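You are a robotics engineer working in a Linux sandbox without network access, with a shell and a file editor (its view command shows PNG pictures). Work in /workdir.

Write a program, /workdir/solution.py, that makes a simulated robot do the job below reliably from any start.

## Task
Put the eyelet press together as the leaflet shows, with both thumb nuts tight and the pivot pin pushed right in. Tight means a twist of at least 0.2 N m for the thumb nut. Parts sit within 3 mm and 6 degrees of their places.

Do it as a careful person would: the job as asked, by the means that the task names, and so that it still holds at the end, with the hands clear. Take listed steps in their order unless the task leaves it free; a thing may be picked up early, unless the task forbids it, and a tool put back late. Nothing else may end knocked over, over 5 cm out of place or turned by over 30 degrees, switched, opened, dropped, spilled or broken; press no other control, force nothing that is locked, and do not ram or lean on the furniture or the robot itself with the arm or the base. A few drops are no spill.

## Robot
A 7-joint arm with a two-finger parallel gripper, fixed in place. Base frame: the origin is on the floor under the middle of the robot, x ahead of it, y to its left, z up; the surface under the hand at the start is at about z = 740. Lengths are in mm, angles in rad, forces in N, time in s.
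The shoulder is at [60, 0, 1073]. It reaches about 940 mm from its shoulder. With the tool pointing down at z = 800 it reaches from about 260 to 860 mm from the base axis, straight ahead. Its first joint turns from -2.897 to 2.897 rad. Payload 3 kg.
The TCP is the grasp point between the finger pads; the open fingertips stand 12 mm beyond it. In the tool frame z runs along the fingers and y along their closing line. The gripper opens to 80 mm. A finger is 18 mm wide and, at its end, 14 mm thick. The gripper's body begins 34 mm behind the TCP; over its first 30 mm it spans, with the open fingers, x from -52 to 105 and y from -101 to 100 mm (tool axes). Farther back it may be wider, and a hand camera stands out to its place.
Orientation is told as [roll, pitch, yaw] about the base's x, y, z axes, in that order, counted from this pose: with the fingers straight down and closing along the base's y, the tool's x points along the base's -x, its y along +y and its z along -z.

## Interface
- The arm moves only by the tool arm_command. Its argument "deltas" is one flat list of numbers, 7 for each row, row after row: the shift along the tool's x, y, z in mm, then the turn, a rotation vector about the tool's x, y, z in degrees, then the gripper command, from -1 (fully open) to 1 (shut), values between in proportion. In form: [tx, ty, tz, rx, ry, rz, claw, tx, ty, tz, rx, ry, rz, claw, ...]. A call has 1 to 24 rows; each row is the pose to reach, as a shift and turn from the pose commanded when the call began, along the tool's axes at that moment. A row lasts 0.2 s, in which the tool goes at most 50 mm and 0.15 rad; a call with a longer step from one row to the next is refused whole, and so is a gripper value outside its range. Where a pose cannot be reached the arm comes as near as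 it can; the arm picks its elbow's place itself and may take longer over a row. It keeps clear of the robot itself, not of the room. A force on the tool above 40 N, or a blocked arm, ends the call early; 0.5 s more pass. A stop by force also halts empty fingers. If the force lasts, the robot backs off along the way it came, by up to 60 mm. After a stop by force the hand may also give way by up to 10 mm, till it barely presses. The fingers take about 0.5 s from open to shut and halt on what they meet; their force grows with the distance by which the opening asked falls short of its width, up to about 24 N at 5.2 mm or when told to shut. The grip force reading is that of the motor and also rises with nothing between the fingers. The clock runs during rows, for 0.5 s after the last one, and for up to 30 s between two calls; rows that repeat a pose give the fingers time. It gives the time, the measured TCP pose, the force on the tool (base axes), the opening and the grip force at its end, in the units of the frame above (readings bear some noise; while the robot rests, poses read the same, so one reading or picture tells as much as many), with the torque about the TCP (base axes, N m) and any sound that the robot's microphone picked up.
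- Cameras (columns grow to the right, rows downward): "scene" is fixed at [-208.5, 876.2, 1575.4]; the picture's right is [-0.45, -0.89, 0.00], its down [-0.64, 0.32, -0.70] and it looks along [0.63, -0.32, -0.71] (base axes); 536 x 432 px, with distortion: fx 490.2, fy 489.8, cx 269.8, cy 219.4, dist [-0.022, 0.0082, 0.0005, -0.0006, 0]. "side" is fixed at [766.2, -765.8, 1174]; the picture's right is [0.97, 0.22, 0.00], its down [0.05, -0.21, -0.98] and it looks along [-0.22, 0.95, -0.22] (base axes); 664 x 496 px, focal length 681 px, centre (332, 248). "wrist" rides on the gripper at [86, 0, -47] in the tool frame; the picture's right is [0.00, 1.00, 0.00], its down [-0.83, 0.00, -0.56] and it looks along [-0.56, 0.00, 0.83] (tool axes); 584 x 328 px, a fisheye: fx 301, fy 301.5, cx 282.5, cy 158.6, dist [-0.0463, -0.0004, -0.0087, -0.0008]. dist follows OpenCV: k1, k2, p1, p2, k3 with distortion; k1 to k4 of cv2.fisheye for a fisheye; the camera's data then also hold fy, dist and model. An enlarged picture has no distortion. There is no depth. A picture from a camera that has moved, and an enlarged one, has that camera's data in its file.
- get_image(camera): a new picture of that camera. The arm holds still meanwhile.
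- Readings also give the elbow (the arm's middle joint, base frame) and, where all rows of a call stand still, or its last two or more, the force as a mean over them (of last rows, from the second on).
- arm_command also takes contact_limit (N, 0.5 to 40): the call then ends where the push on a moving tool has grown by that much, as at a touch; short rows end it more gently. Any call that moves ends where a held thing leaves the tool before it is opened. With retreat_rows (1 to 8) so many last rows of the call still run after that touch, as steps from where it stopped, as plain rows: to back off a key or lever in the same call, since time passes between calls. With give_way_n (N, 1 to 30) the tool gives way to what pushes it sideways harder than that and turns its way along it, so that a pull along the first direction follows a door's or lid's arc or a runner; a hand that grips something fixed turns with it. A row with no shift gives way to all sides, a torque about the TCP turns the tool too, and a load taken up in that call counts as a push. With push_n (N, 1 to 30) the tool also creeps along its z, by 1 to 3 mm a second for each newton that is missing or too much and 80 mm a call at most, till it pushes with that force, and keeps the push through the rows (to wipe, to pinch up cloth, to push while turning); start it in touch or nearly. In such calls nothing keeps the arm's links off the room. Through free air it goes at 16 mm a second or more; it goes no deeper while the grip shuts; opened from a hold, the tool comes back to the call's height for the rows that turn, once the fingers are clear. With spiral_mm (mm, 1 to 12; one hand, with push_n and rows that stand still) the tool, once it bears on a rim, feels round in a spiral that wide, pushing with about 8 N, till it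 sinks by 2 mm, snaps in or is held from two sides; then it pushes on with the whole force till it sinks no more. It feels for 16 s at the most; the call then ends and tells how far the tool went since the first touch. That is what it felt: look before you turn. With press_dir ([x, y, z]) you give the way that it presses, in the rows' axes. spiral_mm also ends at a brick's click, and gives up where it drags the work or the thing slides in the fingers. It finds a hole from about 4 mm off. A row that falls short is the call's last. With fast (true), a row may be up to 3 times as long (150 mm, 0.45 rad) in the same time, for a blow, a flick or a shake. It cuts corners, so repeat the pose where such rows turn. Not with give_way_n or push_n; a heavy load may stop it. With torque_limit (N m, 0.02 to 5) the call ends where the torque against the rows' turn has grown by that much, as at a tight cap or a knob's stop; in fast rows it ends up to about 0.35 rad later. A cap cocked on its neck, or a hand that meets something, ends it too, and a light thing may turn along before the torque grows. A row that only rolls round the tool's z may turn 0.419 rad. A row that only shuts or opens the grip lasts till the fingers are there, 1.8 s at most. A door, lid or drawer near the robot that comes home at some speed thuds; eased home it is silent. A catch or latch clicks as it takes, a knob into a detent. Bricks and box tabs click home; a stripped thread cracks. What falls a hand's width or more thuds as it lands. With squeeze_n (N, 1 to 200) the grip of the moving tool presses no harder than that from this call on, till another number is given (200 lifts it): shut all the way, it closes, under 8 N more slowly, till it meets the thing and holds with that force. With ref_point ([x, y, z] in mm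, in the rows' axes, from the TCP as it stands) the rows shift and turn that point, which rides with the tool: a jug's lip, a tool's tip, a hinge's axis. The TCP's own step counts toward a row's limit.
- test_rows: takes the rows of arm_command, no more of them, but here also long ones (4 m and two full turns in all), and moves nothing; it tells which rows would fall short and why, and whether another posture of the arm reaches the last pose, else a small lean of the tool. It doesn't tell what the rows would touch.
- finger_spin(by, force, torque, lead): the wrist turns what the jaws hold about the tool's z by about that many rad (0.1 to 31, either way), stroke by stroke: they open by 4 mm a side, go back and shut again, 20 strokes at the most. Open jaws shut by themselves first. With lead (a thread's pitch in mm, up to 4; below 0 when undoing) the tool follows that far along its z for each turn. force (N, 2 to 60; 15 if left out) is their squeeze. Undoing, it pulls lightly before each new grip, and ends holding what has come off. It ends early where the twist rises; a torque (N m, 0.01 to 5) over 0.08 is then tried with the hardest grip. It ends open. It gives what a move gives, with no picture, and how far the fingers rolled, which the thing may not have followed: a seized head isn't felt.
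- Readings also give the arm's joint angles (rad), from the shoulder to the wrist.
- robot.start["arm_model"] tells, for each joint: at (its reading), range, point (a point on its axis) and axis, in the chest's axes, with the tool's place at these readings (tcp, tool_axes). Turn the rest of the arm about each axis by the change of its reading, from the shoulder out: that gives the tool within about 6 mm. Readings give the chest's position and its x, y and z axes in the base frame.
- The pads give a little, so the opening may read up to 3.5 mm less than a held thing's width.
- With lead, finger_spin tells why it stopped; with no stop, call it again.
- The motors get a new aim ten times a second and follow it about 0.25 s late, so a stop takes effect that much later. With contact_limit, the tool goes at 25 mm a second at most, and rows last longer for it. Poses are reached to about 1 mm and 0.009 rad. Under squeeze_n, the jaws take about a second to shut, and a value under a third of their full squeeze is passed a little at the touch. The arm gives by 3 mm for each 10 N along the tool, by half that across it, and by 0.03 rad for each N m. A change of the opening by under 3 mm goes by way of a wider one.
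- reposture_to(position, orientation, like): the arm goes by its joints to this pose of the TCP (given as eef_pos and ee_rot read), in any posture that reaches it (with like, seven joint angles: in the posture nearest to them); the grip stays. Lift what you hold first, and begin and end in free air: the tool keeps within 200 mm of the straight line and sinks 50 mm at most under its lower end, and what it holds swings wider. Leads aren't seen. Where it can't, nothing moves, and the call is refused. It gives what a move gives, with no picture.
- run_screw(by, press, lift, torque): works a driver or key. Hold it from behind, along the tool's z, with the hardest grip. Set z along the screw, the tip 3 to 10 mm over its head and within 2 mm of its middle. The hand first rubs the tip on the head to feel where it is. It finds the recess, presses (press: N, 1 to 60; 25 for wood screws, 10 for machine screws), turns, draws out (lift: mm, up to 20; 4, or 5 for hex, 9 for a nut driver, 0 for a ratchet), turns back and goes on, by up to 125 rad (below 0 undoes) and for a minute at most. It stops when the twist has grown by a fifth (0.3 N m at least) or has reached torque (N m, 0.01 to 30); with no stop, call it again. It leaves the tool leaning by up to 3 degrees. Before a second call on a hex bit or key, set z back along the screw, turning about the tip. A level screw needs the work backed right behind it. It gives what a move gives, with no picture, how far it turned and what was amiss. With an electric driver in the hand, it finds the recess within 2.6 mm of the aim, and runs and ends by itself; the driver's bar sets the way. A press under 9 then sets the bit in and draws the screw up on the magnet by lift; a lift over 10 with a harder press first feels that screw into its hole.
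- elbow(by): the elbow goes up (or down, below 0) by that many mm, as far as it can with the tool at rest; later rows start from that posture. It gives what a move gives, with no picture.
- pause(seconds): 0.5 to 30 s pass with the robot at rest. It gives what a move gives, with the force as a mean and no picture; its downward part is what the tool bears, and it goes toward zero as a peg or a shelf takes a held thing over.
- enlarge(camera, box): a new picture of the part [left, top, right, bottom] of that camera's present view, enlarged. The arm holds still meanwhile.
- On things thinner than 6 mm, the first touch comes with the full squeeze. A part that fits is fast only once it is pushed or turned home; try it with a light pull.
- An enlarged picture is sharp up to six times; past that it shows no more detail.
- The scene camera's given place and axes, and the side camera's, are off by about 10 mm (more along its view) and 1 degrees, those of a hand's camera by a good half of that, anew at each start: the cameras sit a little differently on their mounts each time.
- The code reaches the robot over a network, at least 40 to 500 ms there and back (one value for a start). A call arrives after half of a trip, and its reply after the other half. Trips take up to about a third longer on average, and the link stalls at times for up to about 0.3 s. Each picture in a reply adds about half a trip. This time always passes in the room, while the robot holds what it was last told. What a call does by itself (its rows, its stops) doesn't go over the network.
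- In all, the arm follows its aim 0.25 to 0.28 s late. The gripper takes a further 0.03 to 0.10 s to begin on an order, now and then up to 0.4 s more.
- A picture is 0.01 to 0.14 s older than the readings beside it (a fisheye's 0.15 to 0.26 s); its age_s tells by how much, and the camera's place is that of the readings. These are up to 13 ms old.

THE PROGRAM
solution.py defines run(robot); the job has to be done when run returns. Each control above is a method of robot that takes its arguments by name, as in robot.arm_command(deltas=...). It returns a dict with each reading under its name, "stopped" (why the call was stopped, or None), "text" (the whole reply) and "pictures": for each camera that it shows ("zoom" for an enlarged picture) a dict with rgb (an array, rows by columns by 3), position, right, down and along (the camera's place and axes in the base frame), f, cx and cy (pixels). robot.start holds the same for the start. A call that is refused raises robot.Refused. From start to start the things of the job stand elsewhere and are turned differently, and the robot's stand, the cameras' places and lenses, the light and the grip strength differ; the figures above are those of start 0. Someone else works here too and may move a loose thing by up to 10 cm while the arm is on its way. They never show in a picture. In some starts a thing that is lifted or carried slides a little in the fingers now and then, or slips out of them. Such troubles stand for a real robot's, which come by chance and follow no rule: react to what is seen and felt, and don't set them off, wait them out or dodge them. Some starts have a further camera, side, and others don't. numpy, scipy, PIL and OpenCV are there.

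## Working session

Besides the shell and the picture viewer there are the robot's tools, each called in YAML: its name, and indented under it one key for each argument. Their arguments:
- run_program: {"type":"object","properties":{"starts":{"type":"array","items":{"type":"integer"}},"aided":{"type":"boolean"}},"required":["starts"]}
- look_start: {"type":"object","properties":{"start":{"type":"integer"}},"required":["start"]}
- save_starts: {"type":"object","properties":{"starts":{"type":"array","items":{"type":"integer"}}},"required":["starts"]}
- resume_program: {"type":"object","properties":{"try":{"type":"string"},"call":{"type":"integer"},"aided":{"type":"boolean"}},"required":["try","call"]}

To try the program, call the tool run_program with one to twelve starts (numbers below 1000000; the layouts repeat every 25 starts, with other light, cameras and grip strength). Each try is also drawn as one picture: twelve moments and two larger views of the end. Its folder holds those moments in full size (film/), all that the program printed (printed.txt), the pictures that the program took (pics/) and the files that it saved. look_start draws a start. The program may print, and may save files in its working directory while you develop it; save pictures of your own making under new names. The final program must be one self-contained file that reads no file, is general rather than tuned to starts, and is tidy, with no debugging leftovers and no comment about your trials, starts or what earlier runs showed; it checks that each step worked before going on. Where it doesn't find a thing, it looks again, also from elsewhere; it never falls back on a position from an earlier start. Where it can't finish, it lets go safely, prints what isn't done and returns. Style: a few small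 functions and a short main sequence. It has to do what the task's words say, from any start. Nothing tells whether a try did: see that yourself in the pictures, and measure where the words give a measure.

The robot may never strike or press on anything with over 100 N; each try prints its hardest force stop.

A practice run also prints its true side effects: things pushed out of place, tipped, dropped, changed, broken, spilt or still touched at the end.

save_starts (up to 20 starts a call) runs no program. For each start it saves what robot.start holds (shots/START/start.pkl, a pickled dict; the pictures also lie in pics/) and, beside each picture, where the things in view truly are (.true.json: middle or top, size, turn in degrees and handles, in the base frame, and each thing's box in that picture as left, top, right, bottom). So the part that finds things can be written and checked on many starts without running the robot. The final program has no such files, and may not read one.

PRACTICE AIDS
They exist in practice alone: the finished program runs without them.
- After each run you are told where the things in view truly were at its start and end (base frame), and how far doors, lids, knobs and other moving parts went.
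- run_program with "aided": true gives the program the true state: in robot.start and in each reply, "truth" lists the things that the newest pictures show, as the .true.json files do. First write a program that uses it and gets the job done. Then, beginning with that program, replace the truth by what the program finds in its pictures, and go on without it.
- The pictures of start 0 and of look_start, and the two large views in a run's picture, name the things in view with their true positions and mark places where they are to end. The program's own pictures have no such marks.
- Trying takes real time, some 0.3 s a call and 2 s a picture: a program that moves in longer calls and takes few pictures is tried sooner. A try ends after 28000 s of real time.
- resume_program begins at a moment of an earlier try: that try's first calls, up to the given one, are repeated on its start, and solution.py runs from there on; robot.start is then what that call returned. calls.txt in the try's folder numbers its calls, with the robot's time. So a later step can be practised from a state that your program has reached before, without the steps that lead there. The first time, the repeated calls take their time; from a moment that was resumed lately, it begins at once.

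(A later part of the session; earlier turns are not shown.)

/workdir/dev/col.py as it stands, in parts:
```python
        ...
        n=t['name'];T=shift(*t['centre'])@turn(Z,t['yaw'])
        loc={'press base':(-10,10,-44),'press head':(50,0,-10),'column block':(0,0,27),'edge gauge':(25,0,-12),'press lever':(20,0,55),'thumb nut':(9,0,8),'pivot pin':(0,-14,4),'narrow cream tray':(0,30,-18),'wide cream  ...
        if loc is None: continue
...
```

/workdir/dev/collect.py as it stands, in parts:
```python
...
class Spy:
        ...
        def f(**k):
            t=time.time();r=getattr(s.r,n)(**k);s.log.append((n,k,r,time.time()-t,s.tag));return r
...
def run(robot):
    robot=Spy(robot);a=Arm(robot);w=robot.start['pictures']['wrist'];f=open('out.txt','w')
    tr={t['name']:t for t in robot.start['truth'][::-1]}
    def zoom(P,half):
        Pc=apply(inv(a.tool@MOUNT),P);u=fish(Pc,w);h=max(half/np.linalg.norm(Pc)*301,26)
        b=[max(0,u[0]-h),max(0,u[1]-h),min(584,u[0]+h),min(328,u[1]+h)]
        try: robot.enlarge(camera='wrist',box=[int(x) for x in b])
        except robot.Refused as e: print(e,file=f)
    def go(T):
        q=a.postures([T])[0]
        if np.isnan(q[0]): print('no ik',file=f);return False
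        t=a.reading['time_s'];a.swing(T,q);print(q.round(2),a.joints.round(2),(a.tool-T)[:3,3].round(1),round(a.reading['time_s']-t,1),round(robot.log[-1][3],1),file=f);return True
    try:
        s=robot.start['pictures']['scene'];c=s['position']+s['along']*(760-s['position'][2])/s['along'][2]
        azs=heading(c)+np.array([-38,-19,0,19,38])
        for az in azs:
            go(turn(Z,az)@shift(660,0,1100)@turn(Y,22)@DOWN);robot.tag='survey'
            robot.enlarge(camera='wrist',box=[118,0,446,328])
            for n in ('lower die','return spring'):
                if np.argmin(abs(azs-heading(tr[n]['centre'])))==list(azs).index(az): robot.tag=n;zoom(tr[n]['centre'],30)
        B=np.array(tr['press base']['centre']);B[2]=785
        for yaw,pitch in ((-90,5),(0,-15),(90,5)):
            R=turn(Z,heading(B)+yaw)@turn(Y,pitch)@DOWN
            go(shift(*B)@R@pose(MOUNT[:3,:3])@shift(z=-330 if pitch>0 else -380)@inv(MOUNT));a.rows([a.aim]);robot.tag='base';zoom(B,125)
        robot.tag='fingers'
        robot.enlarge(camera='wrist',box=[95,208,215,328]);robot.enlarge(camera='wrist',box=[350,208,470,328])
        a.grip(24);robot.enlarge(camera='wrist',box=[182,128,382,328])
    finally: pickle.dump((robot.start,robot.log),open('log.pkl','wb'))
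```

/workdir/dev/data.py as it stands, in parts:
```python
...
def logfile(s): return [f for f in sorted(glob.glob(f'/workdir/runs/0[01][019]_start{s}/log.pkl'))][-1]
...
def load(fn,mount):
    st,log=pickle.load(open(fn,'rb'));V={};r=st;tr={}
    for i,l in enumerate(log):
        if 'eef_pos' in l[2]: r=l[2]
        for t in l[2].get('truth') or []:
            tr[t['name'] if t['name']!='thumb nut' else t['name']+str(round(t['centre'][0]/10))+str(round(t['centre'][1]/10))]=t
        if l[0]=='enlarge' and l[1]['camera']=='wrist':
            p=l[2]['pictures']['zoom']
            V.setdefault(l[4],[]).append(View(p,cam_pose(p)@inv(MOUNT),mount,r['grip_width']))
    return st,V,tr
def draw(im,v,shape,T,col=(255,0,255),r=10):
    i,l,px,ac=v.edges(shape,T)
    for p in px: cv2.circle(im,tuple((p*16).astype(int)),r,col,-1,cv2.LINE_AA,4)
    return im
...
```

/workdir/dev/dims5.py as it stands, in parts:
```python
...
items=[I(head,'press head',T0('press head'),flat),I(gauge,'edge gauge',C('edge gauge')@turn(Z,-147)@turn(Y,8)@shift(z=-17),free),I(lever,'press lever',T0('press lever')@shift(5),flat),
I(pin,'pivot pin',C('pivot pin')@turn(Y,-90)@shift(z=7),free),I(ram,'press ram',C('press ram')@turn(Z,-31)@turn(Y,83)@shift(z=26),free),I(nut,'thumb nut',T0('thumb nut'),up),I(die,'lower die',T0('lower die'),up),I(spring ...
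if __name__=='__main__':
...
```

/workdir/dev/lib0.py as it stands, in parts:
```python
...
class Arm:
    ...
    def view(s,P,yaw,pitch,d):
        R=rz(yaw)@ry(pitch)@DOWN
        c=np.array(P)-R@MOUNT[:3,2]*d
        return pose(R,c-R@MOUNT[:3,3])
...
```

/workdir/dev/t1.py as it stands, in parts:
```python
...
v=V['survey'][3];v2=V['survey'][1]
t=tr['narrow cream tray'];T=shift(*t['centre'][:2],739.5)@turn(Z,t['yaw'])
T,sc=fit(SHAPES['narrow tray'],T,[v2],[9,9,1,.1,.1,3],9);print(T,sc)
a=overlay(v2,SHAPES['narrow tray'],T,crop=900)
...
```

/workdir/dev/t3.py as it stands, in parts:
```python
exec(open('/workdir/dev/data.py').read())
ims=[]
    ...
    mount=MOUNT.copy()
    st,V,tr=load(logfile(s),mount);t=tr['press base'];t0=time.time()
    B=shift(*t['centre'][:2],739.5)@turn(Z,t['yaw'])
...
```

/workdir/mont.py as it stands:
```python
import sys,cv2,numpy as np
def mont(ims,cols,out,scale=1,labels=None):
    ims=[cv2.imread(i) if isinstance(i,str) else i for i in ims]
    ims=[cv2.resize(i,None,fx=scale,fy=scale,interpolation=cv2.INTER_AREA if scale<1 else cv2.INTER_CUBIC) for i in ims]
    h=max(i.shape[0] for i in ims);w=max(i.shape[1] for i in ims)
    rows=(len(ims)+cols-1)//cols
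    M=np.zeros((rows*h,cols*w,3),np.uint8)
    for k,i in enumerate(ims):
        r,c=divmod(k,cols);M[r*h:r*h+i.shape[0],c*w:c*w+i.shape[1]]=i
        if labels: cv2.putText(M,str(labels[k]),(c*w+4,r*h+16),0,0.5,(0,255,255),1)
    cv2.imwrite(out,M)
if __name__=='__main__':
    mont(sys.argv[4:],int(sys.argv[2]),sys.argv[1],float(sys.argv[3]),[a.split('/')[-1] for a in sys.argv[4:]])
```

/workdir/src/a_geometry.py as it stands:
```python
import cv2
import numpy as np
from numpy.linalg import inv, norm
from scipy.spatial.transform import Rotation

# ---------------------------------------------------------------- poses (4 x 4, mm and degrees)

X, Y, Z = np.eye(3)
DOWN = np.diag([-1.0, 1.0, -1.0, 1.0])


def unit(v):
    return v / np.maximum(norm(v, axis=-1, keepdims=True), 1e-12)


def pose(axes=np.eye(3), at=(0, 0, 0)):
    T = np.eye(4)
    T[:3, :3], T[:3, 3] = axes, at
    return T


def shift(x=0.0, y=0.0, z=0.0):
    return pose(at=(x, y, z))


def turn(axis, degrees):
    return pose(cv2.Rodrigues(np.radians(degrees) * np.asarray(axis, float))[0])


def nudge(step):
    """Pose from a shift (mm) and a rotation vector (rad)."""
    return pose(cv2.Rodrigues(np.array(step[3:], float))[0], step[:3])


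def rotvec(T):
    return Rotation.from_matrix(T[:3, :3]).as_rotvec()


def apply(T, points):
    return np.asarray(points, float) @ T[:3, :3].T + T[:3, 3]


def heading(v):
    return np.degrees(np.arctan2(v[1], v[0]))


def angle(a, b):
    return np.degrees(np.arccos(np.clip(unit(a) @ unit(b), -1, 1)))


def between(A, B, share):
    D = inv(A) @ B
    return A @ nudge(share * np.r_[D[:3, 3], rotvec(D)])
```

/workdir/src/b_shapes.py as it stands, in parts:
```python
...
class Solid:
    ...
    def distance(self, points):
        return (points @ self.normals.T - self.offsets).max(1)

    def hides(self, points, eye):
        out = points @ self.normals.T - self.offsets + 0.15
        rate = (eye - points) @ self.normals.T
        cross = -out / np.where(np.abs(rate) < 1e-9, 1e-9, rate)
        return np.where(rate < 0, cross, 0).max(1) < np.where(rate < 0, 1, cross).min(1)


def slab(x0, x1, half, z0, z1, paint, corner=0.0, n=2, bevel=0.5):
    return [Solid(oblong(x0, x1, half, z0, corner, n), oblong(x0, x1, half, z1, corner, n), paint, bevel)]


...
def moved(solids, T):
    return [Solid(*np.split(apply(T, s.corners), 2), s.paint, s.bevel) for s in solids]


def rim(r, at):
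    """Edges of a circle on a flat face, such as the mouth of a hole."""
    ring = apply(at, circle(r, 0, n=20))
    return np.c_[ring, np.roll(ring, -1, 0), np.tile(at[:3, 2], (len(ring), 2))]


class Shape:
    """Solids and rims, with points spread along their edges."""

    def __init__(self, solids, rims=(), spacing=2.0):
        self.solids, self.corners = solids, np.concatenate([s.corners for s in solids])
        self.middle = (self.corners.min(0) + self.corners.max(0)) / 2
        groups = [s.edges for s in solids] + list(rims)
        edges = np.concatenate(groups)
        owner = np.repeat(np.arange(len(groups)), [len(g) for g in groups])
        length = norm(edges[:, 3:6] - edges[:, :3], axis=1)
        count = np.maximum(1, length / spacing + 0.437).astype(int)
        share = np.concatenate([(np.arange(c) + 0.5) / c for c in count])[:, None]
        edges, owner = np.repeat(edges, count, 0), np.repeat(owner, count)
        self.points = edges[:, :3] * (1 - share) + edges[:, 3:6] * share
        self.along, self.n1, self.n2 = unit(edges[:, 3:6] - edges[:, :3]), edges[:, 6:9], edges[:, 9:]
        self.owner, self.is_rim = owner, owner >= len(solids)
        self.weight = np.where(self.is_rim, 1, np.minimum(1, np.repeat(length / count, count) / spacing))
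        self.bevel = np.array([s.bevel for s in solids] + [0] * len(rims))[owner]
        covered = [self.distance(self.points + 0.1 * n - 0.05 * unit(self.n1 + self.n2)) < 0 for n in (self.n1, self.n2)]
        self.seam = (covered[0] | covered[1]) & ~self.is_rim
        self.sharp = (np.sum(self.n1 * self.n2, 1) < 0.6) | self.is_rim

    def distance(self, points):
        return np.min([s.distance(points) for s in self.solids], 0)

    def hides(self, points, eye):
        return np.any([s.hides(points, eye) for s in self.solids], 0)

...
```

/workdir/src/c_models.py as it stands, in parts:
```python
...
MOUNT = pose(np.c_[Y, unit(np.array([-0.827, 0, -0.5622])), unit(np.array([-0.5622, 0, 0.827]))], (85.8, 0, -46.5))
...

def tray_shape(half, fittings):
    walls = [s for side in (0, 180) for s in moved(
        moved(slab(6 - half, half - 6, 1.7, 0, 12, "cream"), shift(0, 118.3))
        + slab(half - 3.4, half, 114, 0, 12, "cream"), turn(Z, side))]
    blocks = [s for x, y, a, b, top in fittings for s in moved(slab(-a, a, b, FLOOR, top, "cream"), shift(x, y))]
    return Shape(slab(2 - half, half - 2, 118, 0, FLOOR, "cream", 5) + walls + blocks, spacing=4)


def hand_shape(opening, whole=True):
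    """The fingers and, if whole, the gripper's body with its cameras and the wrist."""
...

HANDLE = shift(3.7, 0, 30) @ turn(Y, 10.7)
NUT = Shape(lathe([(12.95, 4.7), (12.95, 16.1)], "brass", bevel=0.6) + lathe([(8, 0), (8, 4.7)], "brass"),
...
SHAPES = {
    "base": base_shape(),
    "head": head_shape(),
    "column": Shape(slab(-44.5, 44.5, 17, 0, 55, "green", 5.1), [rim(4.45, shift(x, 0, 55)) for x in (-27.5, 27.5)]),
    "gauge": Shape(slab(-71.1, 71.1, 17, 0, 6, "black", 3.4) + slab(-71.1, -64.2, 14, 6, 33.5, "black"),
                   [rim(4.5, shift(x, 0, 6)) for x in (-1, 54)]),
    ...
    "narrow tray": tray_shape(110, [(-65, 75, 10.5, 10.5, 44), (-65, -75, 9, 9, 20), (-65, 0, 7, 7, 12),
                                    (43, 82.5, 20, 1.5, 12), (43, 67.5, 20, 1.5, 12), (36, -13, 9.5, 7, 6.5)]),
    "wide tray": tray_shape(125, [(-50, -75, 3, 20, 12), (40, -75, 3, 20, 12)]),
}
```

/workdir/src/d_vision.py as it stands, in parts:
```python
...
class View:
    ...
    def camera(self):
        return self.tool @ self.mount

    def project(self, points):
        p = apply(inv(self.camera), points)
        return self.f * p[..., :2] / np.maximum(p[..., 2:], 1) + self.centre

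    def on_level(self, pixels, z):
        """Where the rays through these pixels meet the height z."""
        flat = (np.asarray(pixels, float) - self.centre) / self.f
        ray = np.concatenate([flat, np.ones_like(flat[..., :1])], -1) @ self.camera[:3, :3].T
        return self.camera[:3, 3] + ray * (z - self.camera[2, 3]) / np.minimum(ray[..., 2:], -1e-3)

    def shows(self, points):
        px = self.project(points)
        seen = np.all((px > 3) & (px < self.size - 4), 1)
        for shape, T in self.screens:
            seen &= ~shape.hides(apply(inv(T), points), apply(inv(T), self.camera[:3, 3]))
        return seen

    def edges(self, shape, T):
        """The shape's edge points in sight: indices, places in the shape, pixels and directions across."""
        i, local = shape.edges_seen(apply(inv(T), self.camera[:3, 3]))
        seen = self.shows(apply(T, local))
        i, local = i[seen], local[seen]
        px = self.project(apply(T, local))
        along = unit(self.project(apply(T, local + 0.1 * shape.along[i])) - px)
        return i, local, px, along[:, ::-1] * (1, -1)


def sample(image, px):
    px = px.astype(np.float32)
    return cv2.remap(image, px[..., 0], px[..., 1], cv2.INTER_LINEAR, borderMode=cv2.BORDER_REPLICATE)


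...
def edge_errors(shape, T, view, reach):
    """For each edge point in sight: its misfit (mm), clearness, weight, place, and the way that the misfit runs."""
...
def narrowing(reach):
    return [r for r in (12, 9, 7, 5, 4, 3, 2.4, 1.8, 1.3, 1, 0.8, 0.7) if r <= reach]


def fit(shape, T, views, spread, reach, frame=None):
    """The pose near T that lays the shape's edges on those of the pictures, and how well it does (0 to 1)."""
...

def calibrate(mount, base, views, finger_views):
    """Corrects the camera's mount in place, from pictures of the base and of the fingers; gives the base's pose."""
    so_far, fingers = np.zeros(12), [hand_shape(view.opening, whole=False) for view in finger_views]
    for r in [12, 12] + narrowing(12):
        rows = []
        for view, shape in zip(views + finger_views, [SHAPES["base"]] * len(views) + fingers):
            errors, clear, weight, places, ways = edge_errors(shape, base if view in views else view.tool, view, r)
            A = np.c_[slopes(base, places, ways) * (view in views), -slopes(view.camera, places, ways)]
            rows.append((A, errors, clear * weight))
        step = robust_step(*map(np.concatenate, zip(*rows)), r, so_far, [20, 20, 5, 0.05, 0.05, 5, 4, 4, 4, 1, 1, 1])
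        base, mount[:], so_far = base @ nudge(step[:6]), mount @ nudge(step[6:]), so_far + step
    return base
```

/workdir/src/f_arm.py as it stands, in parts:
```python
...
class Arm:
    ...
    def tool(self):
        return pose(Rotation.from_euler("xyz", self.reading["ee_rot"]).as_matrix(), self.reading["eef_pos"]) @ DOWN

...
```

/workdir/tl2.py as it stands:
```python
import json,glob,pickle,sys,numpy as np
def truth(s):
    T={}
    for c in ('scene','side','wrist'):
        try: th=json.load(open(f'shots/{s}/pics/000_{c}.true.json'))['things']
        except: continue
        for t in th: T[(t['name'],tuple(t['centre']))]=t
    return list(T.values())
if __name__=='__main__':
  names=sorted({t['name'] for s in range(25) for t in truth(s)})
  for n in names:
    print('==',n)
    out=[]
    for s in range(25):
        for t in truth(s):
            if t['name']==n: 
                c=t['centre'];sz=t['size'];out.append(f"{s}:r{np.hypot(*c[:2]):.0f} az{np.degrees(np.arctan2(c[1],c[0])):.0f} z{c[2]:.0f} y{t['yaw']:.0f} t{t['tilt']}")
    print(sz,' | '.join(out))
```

View /workdir/m.png

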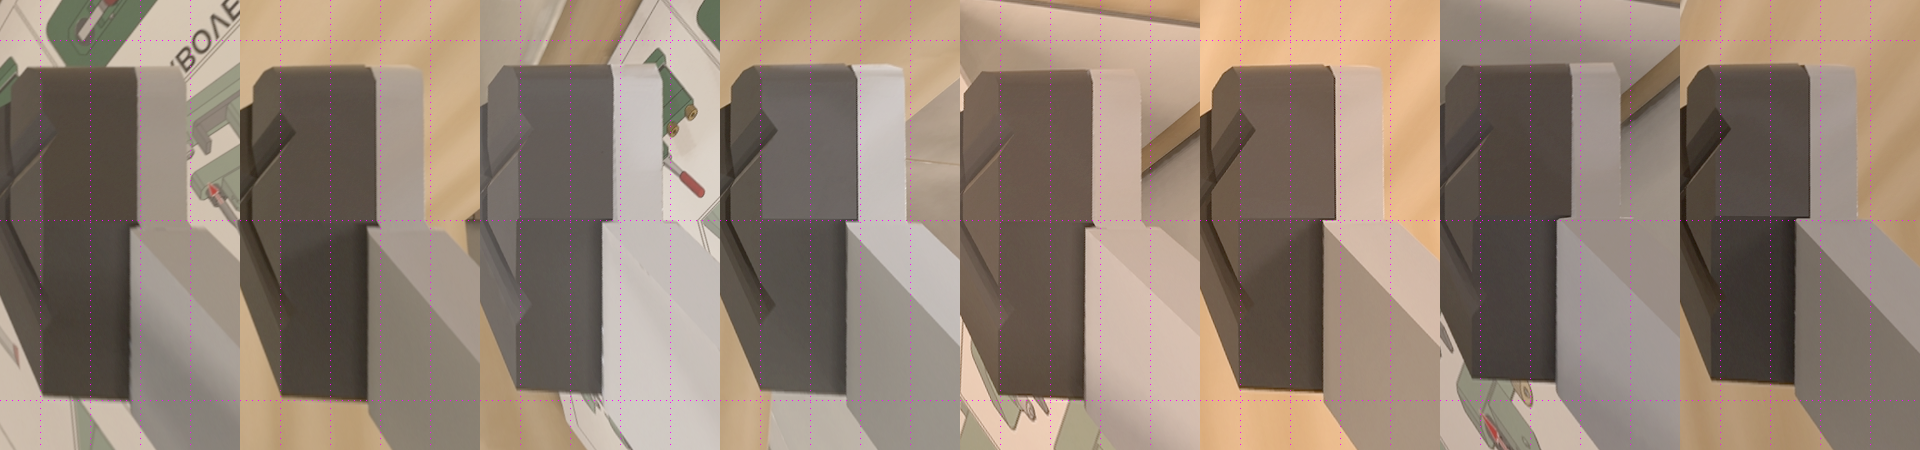

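```bash
cd /workdir && python - <<'EOF'
s=open('src/b_shapes.py').read()
s=s.replace('''class Shape:''','''def stroke(a, b, normal):
    """A straight edge on a flat face."""
    return np.r_[a, b, normal, normal][None]


class Shape:''')
s=s.replace('''        self.solids, self.corners = solids, np.concatenate([s.corners for s in solids])
        self.middle = (self.corners.min(0) + self.corners.max(0)) / 2
        groups = [s.edges for s in solids] + list(rims)
        edges = np.concatenate(groups)
''','''        groups = [s.edges for s in solids] + list(rims)
        edges = np.concatenate(groups)
        self.solids, self.corners = solids, np.unique(edges[:, :6].reshape(-1, 3), axis=0)
        self.middle, self.half = (self.corners.max(0) + self.corners.min(0)) / 2, np.ptp(self.corners, axis=0) / 2
''')
s=s.replace("np.min([s.distance(points) for s in self.solids], 0)","np.min([np.full(len(points), 1e3)] + [s.distance(points) for s in self.solids], 0)")
s=s.replace("np.any([s.hides(points, eye) for s in self.solids], 0)","np.any([np.zeros(len(points))] + [s.hides(points, eye) for s in self.solids], 0)")
open('src/b_shapes.py','w').write(s)
s=open('src/c_models.py').read()
s=s.replace('''HANDLE = shift(3.7''','''def pad_marks(opening):
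    """The crisp edges of both finger pads."""
    return Shape([], [stroke(*(np.add(ends, opening / 2 * Y) * (1, side, 1)), X) for ends in PAD_EDGES for side in (-1, 1)], 0.4)


PAD_EDGES = [((9, 9.4, -5), (9, 9.4, 7)), ((9, 14.1, -5), (9, 14.1, 7)), ((-7, 8.4, -6), (7, 8.4, -6)),
             ((7.5, 0, 10.5), (7.5, 13, 10.5)), ((-9, 1, -5.7), (-9, 8, -5.7)), ((9, 1, -5.9), (9, 8, -5.9))]
HANDLE = shift(3.7''')
open('src/c_models.py','w').write(s)
s=open('src/d_vision.py').read()
s=s.replace("hand_shape(view.opening, whole=False) for","pad_marks(view.opening) for")
s=s.replace("def calibrate(mount, base, views, finger_views):","def calibrate(mount, base, views, finger_views, reach):").replace("[12, 12] + narrowing(12)","np.repeat(narrowing(reach), 2)").replace("4, 4, 4, 1, 1, 1]","8, 8, 8, 1, 1, 1]")
open('src/d_vision.py','w').write(s)
EOF
cat > dev/t2.py <<'EOF'
exec(open('/workdir/dev/data.py').read())
ims=[];D=[]
for s in range(25):
    mount=MOUNT.copy()
    st,V,tr=load(logfile(s),mount);t=tr['press base'];t0=time.time()
    B=shift(*t['centre'][:2],739.5)@turn(Z,t['yaw'])
    for v in V['base']+V['survey']: v.screens=[(hand_shape(80,False),v.tool)]
    for v in V['fingers']: v.opening=80 if v.opening>50 else 24
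    B=calibrate(mount,B,V['base'],[],12);m0=mount.copy()
    D.append((s,mount,m0,B,V['base'],V['fingers'],t))
PAD_EDGES=np.array(PAD_EDGES,float)
for it in range(3):
  R=[];dm=[]
  for s,mount,m0,B,vb,vf,t in D:
    mount[:]=m0
    B=calibrate(mount,B,vb,vf,3);dm.append(mount[:3,3]-m0[:3,3])
    res=[]
    for v in vf:
        S=pad_marks(v.opening);e,c,w,p,way=edge_errors(S,v.tool,v,.8);i=v.edges(S,v.tool)[0];way=way@v.tool[:3,:3]
        for k in range(12):
            m=(S.owner[i]==k)&(c>.2)
            if m.sum()>4: R.append((k//2,*(np.median(e[m])*way[m].mean(0)*(1,(-1,1)[k%2],1))))
        res.append(np.median(abs(e[c>.2])))
    for v in vb:
        e,c,w,p,way=edge_errors(SHAPES['base'],B,v,1.2);res.append(np.median(abs(e[c>.2])))
    if it==2: print(s,mount[:3,3]-MOUNT[:3,3],np.degrees(rotvec(mount@inv(MOUNT))),mount[:3,3]-m0[:3,3],B[:3,3]-[*t['centre'][:2],740],np.array(res))
  R=np.array(R);print('mean shift',np.median(dm,0))
  for k in range(6):
    d=np.median(R[R[:,0]==k,1:],0);print(k,d,np.std(R[R[:,0]==k,1:],0));
    if k<3: PAD_EDGES[k,:,1]+=d[1]*1.2
    else: PAD_EDGES[k,:,2]+=d[2]*1.3
print(PAD_EDGES.reshape(6,6))
EOF
python dev/t2.py
```

```text
mean shift [ 0.67 -0.02 -0.2 ]
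0 [-0.01 -0.02 -0.  ] [0.03 0.09 0.  ]
1 [0.06 0.13 0.  ] [0.04 0.11 0.  ]
2 [ 0.   -0.06  0.06] [0.   0.13 0.06]
3 [-0.04 -0.   -0.06] [0.03 0.   0.04]
4 [ 0.   -0.    0.01] [0.01 0.   0.03]
5 [-0.01  0.   -0.01] [0.02 0.   0.04]
mean shift [ 0.67 -0.03 -0.2 ]
0 [-0.   -0.01 -0.  ] [0.03 0.09 0.  ]
1 [-0. -0.  0.] [0.04 0.1  0.  ]
2 [-0.   -0.02  0.01] [0.   0.12 0.07]
3 [-0.01 -0.   -0.01] [0.03 0.   0.04]
4 [-0. -0. -0.] [0.01 0.   0.03]
5 [-0. -0. -0.] [0.02 0.   0.03]
0 [-0.17 -1.63 -3.52] [ 0.06 -0.   -0.51] [0.65 1.06 1.13] [-0.01 -0.24 -1.  ] [0.05 0.03 0.04 0.18 0.14 0.14]
1 [  8.93   7.76 -12.32] [-0.32  0.11 -0.19] [-0.47  2.24  2.34] [ 0.11 -0.41 -0.77] [0.04 0.04 0.09 0.2  0.19 0.14]
2 [-0.1   2.16 -2.77] [ 0.23 -0.54 -0.14] [ 0.57 -1.84 -0.6 ] [-0.96 -0.66 -0.16] [0.04 0.03 0.06 0.08 0.45 0.11]
3 [-3.99  2.95  0.13] [-0.1   0.03  0.27] [1.87 0.76 1.43] [ 0.21  0.45 -0.8 ] [0.09 0.02 0.08 0.1  0.11 0.17]
4 [5.73 2.66 1.59] [ 0.05  0.11 -0.36] [ 2.59 -0.95 -0.31] [-0.49  0.55 -1.25] [0.04 0.06 0.07 0.15 0.16 0.17]
5 [ 1.88 -1.11 -6.19] [0.36 0.84 0.43] [ 0.7  -0.19  1.06] [ 0.06  0.47 -0.44] [0.06 0.05 0.09 0.14 0.23 0.15]
6 [ 3.67  1.18 -9.99] [-0.27  0.32  0.05] [ 0.12 -0.66 -0.43] [-0.56 -0.08 -0.98] [0.03 0.03 0.09 0.16 0.29 0.17]
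7 [ 1.82 -0.61  1.19] [-0.31  0.17  0.28] [ 0.33  0.53 -2.18] [-0.88  0.99 -0.77] [0.04 0.04 0.06 0.21 0.18 0.17]
8 [ 1.18 -3.35  0.39] [-0.12 -0.62  0.25] [1.64 0.23 0.93] [ 0.45  0.41 -0.48] [0.03 0.03 0.06 0.09 0.1  0.21]
9 [ 3.22  1.2  -1.19] [ 0.38 -0.2   0.21] [ 1.11 -2.75 -0.2 ] [-0.7  -0.98 -0.76] [0.04 0.04 0.06 0.17 0.36 0.24]
10 [-1.01  4.53 -2.13] [-0.04  0.34 -0.44] [ 0.09  0.8  -0.66] [-0.16 -0.81 -0.67] [0.04 0.03 0.05 0.12 0.12 0.12]
11 [-0.66  7.65  4.88] [ 0.2  -0.09 -0.1 ] [0.71 0.45 2.36] [-0.82  0.17 -0.31] [0.06 0.02 0.05 0.11 0.12 0.12]
12 [ 7.53 -0.63 -6.62] [ 0.81  0.59 -0.17] [ 0.57 -1.05  0.31] [ 1.11 -0.58 -0.08] [0.05 0.04 0.06 0.13 0.17 0.12]
13 [-12.11  -1.08  10.31] [ 0.36 -0.16 -0.23] [ 0.7   0.11 -0.5 ] [-0.42 -0.01 -0.57] [0.04 0.07 0.1  0.1  0.24 0.14]
14 [-8.21  3.22  1.25] [ 0.2  -0.1  -0.26] [ 0.66 -1.2   0.43] [ 1.26 -0.26 -0.42] [0.06 0.04 0.09 0.15 0.45 0.15]
15 [-3.21 -1.39  0.54] [0.49 0.25 0.03] [ 0.33  0.28 -0.6 ] [-0.24 -0.49 -0.74] [0.04 0.03 0.07 0.15 0.13 0.16]
16 [-0.97 -0.49  7.7 ] [-0.03 -0.06  0.47] [ 0.53 -0.68  0.67] [-0.71 -0.41 -0.78] [0.05 0.07 0.05 0.13 0.13 0.16]
17 [-6.42 -3.    2.08] [0.   0.09 0.6 ] [ 0.38 -0.38 -0.19] [ 0.03 -0.71 -0.1 ] [0.04 0.06 0.06 0.13 0.14 0.1 ]
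18 [-0.07  2.7  -0.22] [-0.07  0.32 -0.2 ] [ 0.99 -1.08 -0.35] [-0.    0.34 -0.16] [0.04 0.04 0.05 0.1  0.14 0.16]
19 [ 1.74  1.52 -1.53] [0.38 0.19 0.31] [0.17 1.51 0.05] [ 0.04 -0.13 -0.25] [0.05 0.04 0.09 0.13 0.13 0.24]
20 [-1.6   1.06 -2.41] [-0.27  0.32  0.62] [ 0.79 -0.27 -2.16] [-0.25 -0.59 -1.26] [0.05 0.03 0.09 0.13 0.18 0.17]
21 [-3.48  0.19 -2.  ] [-0.04 -0.26  0.36] [ 0.24  0.13 -1.4 ] [-0.04  0.59 -0.39] [0.03 0.04 0.12 0.16 0.31 0.16]
22 [ 5.74 -1.55 -0.33] [ 0.42  0.16 -0.16] [ 1.46 -0.03 -1.23] [ 0.9  -0.18 -0.2 ] [0.03 0.04 0.2  0.13 0.18 0.14]
23 [ 3.35 -3.44 -1.39] [-0.15 -0.02 -0.66] [ 0.17 -2.2  -0.48] [-0.52  0.87 -0.33] [0.04 0.04 0.07 0.11 0.11 0.13]
24 [-0.64 -5.94 -1.82] [0.07 0.42 0.83] [1.24 1.51 1.05] [ 0.67 -0.37 -0.58] [0.02 0.04 0.06 0.08 0.08 0.13]
mean shift [ 0.65 -0.03 -0.2 ]
0 [-0.01 -0.01  0.  ] [0.03 0.09 0.  ]
1 [-0.   -0.01 -0.  ] [0.04 0.1  0.  ]
2 [ 0.   -0.01  0.01] [0.   0.12 0.07]
3 [-0.  0. -0.] [0.03 0.   0.04]
4 [ 0. -0.  0.] [0.01 0.   0.03]
5 [-0.  0. -0.] [0.02 0.   0.03]
[[ 9.    9.36 -5.    9.    9.36  7.  ]
 [ 9.   14.25 -5.    9.   14.25  7.  ]
 [-7.    8.29 -6.    7.    8.29 -6.  ]
 [ 7.5   0.   10.41  7.5  13.   10.41]
 [-9.    1.   -5.68 -9.    8.   -5.68]
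 [ 9.    1.   -5.92  9.    8.   -5.92]]
```

```bash
cd /workdir && python - <<'EOF'
s=open('src/c_models.py').read()
a=s.index('PAD_EDGES = ');b=s.index('HANDLE = shift')
s=s[:a]+'''def leaflet_shape():
    """The board that leans at the back of the table, with the lines between its pictures."""
    lean = turn(X, 60)
    lines = [((x, 8, 0), (x, 270, 0)) for x in np.linspace(-204, 204, 5)] + [((-204, y, 0), (204, y, 0)) for y in (8, 96)]
    return Shape(moved(slab(-213.5, 213.5, 151, -3, 0, "paper"), lean @ shift(0, 151)),
                 [stroke(*apply(lean, ends), lean[:3, 2]) for ends in lines], 6)


PAD_EDGES = [((9, 9.35, -5), (9, 9.35, 7)), ((9, 14.25, -5), (9, 14.25, 7)), ((-7, 8.3, -6), (7, 8.3, -6)),
             ((7.5, 0, 10.4), (7.5, 13, 10.4)), ((-9, 1, -5.7), (-9, 8, -5.7)), ((9, 1, -5.9), (9, 8, -5.9))]
'''+s[b:]
s=s.replace('''def tray_shape(half, fittings):''','''def tray_shape(half, fittings, holes=()):''').replace('''+ walls + blocks, spacing=4)''','''+ walls + blocks,
                 [rim(r, shift(*at)) for r, *at in holes], 4)''')
s=s.replace('''(36, -13, 9.5, 7, 6.5)]),''','''(36, -13, 9.5, 7, 6.5)],
                              [(6.5, -65, 75, 44), (4.5, -65, -75, 20)]),''')
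s=s.replace('''(40, -75, 3, 20, 12)]),
''','''(40, -75, 3, 20, 12)]),
    "leaflet": leaflet_shape(),
''')
open('src/c_models.py','w').write(s)
s=open('src/b_shapes.py').read()
s=s.replace('''        covered = [''','''        self.paint = np.array([s.paint for s in solids] + [""] * len(rims))[owner]
        covered = [''')
open('src/b_shapes.py','w').write(s)
s=open('src/d_vision.py').read()
s=s.replace('''    def project(self''','''    @cached_property
    def paints(self):
        """For each paint, how much each pixel looks like it (0 to 1), judged against the table's wood."""
        r, g, b = np.log(cv2.GaussianBlur(self.rgb.astype(np.float32), (0, 0), 1.2) + 6).transpose(2, 0, 1)
        light, red, yellow = (v - np.median(v[::4, ::4]) for v in ((r + g + b) / 3, r - g, g - b))
        pale, green = ramp(red + yellow, -0.05, -0.2), ramp(red, -0.2, -0.32)
        grain = cv2.GaussianBlur(np.abs(light - cv2.GaussianBlur(light, (0, 0), 3)), (0, 0), 2)
        return {"green": green, "red": ramp(red, 0.25, 0.55), "brass": ramp(yellow - red, 0.1, 0.35) * (1 - green),
                "black": ramp(light, -0.15, -0.55) * ramp(yellow, 0, -0.12) * (1 - green),
                "cream": pale * (1 - green) * ramp(light, -0.4, -0.1), "steel": ramp(grain, 0.01, 0.08) * pale * (1 - green),
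                "paper": ramp(red + yellow, -0.1, -0.3)}

    def project(self''')
s=s.replace('''def sample(image''','''def ramp(value, none, full):
    return np.clip((value - none) / (full - none), 0, 1)


def sample(image''')
open('src/d_vision.py','w').write(s)
s=open('src/a_geometry.py').read()
open('src/a_geometry.py','w').write('from functools import cached_property\n\n'+s)
EOF
cat > dev/calall.py <<'EOF'
exec(open('/workdir/dev/data.py').read())
M={}
for s in range(25):
    mount=MOUNT.copy()
    st,V,tr=load(logfile(s),mount);t=tr['press base']
    B=shift(*t['centre'][:2],739.5)@turn(Z,t['yaw'])
    for v in V['base']: v.screens=[(hand_shape(80,False),v.tool)]
    for v in V['fingers']: v.opening=80 if v.opening>50 else 24
    B=calibrate(mount,B,V['base'],[],12);B=calibrate(mount,B,V['base'],V['fingers'][:2],4);M[s]=mount,B
pickle.dump(M,open('/workdir/dev/mounts.pkl','wb'))
EOF
python dev/calall.py
cat > dev/t4.py <<'EOF'
exec(open('/workdir/dev/data.py').read())
M=pickle.load(open('/workdir/dev/mounts.pkl','rb'));ims=[]
for s,k in ((0,1),(1,1),(10,1),(12,1),(20,3)):
    st,V,tr=load(logfile(s),M[s][0]);v=V['survey'][k];p=v.paints
    ims+=[v.rgb[...,::-1]]+[(255*np.dstack(c)).astype(np.uint8) for c in ([p['black'],p['green'],p['red']],[p['cream'],p['brass'],p['brass']],[p['steel']]*3)]
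mont(ims,4,'/workdir/m.png',.66)
EOF
python dev/t4.py
```

```text
(no output)
```

View /workdir/m.png

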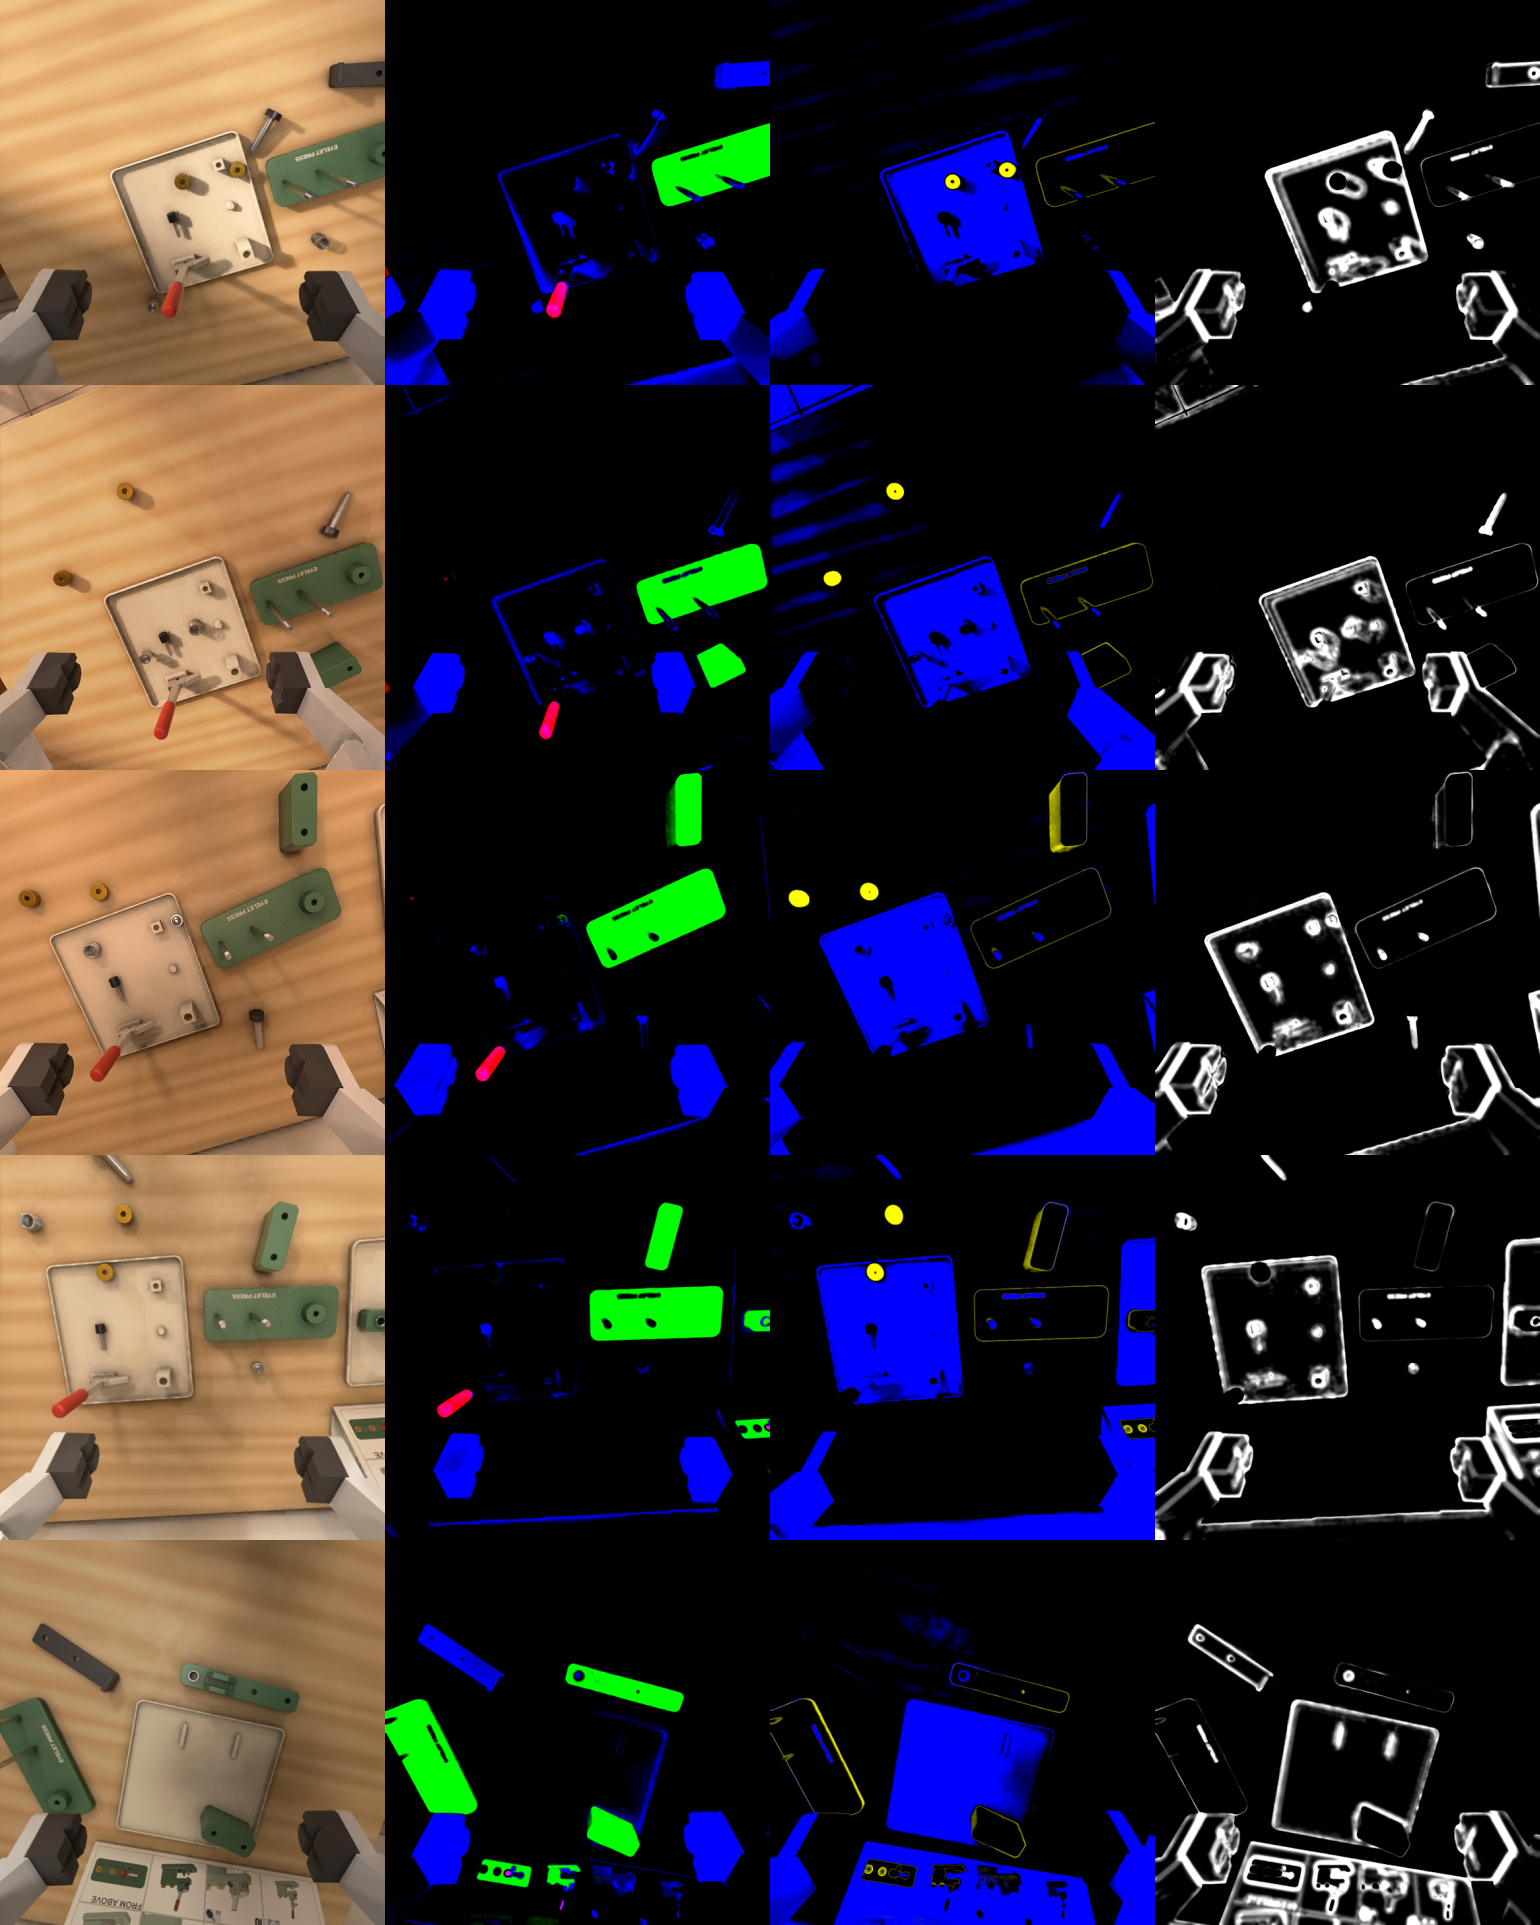

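```bash
cd /workdir && python - <<'EOF'
s=open('src/d_vision.py').read()
a=s.index('        pale, green =');b=s.index('    def project(self')
s=s[:a]+'''        green = ramp(red - yellow, -0.12, -0.28) * ramp(red, -0.08, -0.18)
        pale = ramp(red + yellow, -0.04, -0.18) * (1 - green)
        grain = cv2.GaussianBlur(np.abs(light - cv2.GaussianBlur(light, (0, 0), 3)), (0, 0), 2)
        return {"green": green, "red": ramp(red, 0.25, 0.55), "brass": ramp(yellow - red, 0.1, 0.3) * ramp(yellow, 0, 0.2),
                "black": ramp(light, 0, -0.6) * ramp(red + yellow, 0.1, -0.15) * (1 - green),
                "cream": pale * ramp(light, -0.6, -0.2), "steel": pale * ramp(grain, 0.01, 0.09),
                "paper": ramp(red + yellow, -0.1, -0.3)}

'''+s[b:]
a=s.index('    def shows(');b=s.index('    def edges(')
s=s[:a]+'''    def frames(self, px):
        return np.all((px > 3) & (px < self.size - 4), -1)

    def shows(self, points):
        return self.frames(self.project(points)) & ~hidden(points, self.camera[:3, 3], self.screens)

'''+s[b:]
s=s.replace('''def ramp(value''','''def hidden(points, eye, things):
    return np.any([np.zeros(len(points))] + [shape.hides(apply(inv(T), points), apply(inv(T), eye))
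                                             for shape, T in things], 0)


def ramp(value''')
open('src/d_vision.py','w').write(s)
s=open('src/b_shapes.py').read()
s=s.replace('''        return np.any([np.zeros(len(points))] + [s.hides(points, eye) for s in self.solids], 0)''','''        near = norm(np.cross(unit(points - eye), self.middle - eye), axis=1) < norm(self.half)
        if near.any():
            near[near] = np.any([s.hides(points[near], eye) for s in self.solids], 0)
        return near''')
open('src/b_shapes.py','w').write(s)
EOF
cat > src/e_find.py <<'EOF'

# ---------------------------------------------------------------- finding things on the table

FLAT, TILTED = [6, 6, 2.5, 0.3, 0.3, 10], [8, 8, 8, 10, 10, 15]
LANDMARKS = {"base": ("green", (0, 0, 15)), "leaflet": ("paper", (150, 15, 26)),
             "narrow tray": ("cream", (-15, 20, 4)), "wide tray": ("cream", (0, 60, 4)),
             "head": ("green", (0, 0, 20)), "column": ("green", (0, 0, 45)), "lever": ("red", (17, 0, 100)),
             "gauge": ("black", (-20, 0, 12)), "nut 1": ("brass", (0, 0, 12)), "nut 2": ("brass", (0, 0, 12)),
             "ram": ("black", (0, 0, 5)), "pin": ("black", (0, 0, 8)),
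             "spring": ("steel", (0, 0, 16)), "die": ("steel", (0, 0, 21))}
RESTS = {"ram": [shift(z=12.9) @ turn(Y, 83)], "pin": [shift(z=8) @ turn(Y, 90)]}
ROUND = ("die", "spring", "nut 1", "nut 2", "ram", "pin")


def paint_match(shape, rest, places, view, band):
    """How well the paints end at the shape's edges, for its rest pose shifted to each of the places."""
    i = np.flatnonzero(shape.sharp & ~shape.seam & ~shape.is_rim)
    i = np.random.default_rng(0).permutation(i)[:90]
    total, count = 0, 0
    for paint in set(shape.paint[i]):
        j = i[shape.paint[i] == paint]
        inner, outer = (view.project(places[:, None] + apply(rest, shape.points[j] + b * (shape.n1 + shape.n2)[j]))
                        for b in (-band, band))
        seen = view.frames(outer)
        total += np.sum(seen * (sample(view.paints[paint], inner) - 0.8 * sample(view.paints[paint], outer)), 1)
        count += seen.sum(1)
    return total / (count + 30)


def guesses(name, view, table, count):
    """The poses at which the colours of the picture suit the thing best."""
    shape, (paint, mark), found = SHAPES[name], LANDMARKS[name], []
    step = int(np.clip(shape.half.max() / 11, 3, 10))
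    pixels = step * np.argwhere(cv2.blur(view.paints[paint], (step ** 2,) * 2)[::step, ::step] > 0.35)[:, ::-1]
    for rest in RESTS.get(name, [np.eye(4)]):
        places = view.on_level(pixels, table + 2 + apply(rest, mark)[2])
        places = places[view.shows(places) & (norm(places[:, :2], axis=1) < 1080)]
        for yaw in range(0, 360, 360 if name in ROUND and abs(rest[2, 2]) > 0.99 else 15 - step) if len(places) else ():
            T = pose((turn(Z, yaw) @ rest)[:3, :3]) @ shift(*np.negative(mark))
            match = paint_match(shape, T, places, view, 0.7 * step)
            found += [(match[k], shift(*places[k]) @ T) for k in np.argsort(-match)[:300 if name in ROUND else 10]]
    return distinct(shape, found, 3 * step, count)


def distinct(shape, found, apart, count):
    """The best of these (score, pose) that lie apart from each other."""
    found = sorted(found, key=lambda f: -f[0])
    ends = np.array([apply(T, shape.middle + np.diag(shape.half)) for _, T in found])
    kept, free = [], np.ones(len(found), bool)
    while free.any() and len(kept) < count:
        kept.append(np.argmax(free))
        free &= norm(ends - ends[kept[-1]], axis=2).max(1) > apart
    return [found[k] for k in kept]


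def overlap(shape, T, things):
    """The share of the shape that would lie inside other things."""
    points = apply(T, np.r_[shape.points[::5], (shape.points[::5] + shape.middle) / 2])
    return max([np.mean(other.distance(apply(inv(U), points)) < -1.5) for other, U in things], default=0)


def search(name, views, table):
    """Likely (score, pose) of the thing, best first."""
    shape, found = SHAPES[name], []
    rough = [guess for view in views for guess in guesses(name, view, table, 12)]
    for match, T in distinct(shape, rough, 5 + shape.half.max() / 10, 16):
        spread = TILTED if name in ("gauge", "ram") else FLAT
        showing = [view for view in views if view.frames(view.project(apply(T, LANDMARKS[name][1])))]
        T, score = fit(shape, T, showing, spread, np.clip(shape.half.max() / 8, 3, 12))
        found.append((score * np.sqrt(max(match, 0)), T))
    return distinct(shape, found, 6, 5)
EOF
cat > dev/t5.py <<'EOF'
exec(open('/workdir/dev/data.py').read())
from tl2 import truth
M=pickle.load(open('/workdir/dev/mounts.pkl','rb'));ims=[]
TN={'base':'press base','head':'press head','column':'column block','gauge':'edge gauge','lever':'press lever','ram':'press ram','pin':'pivot pin','die':'lower die','spring':'return spring','narrow tray':'narrow cream tray','wide tray':'wide cream tray','nut 1':'thumb nut','nut 2':'thumb nut'}
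OUT={}
for s in eval(sys.argv[1]):
    st,V,tr=load(logfile(s),M[s][0]);views=V['survey'];table=M[s][1][2,3];P={};line='';t0=time.time();F=hand_shape(80,False)
    for n in LANDMARKS:
        for v in views: v.screens=[(F,v.tool)]+[(SHAPES[k],T) for k,T in P.items()]
        t1=time.time();f=search(n,views,table);P[n]=f[0][1]
        def err(T):
            c=[t for t in tr.values() if t['name']==TN.get(n)]
            if not c: return 0
            e=min(norm(apply(T,SHAPES[n].middle)-t['centre']) for t in c)
            if n in('base','head','gauge','lever','narrow tray','wide tray'): e+=abs((heading(T[:3,0])-c[0]['yaw']+180)%360-180)/2
            return e
        es=[err(T) for _,T in f];good=[x[0] for x,e in zip(f,es) if e<7];bad=[x[0] for x,e in zip(f,es) if e>=7]
        line+=f" {n[:2]+n[-1]}{'' if es[0]<7 else '!!%.0f'%es[0]} {100*max(good,default=0):.0f}/{100*max(bad,default=0):.0f}"
        if es[0]>=7 and good: P[n]=f[[e<7 for e in es].index(True)][1]
    print(s,line,round(time.time()-t0),flush=True);OUT[s]=P
    for v in views[1::2]:
        im=v.rgb[...,::-1].copy();v.screens=[]
        for n,T in P.items(): draw(im,v,SHAPES[n],T,r=6)
        ims.append(im)
mont(ims[:6],3,'/workdir/m.png',1)
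pickle.dump(OUT,open(f'/workdir/dev/found{min(OUT)}.pkl','wb'))
EOF
export OMP_NUM_THREADS=1 OPENBLAS_NUM_THREADS=1; python dev/t5.py "[0,1,17]"
```

```text
0  bae 29/15 let 25/0 nay 19/16 wiy 19/16 hed 36/18 con 47/25 ler 18/10 gae 38/28 nu1 32/4 nu2 31/4 ram!!9 8/9 pin 30/15 spg 22/13 die!!451 0/8 39Traceback (most recent call last):
  File "/workdir/dev/t5.py", line 10, in <module>
    t1=time.time();f=search(n,views,table);P[n]=f[0][1]
                     ~~~~~~^^^^^^^^^^^^^^^
  File "/workdir/src/e_find.py", line 69, in search
    T, score = fit(shape, T, showing, spread, np.clip(shape.half.max() / 8, 3, 12))
               ~~~^^^^^^^^^^^^^^^^^^^^^^^^^^^^^^^^^^^^^^^^^^^^^^^^^^^^^^^^^^^^^^^^^
  File "/workdir/src/d_vision.py", line 125, in fit
    errors, clear, weight, places, ways = map(np.concatenate, zip(*(
    ^^^^^^^^^^^^^^^^^^^^^^^^^^^^^^^^^^^
ValueError: not enough values to unpack (expected 5, got 0)
```

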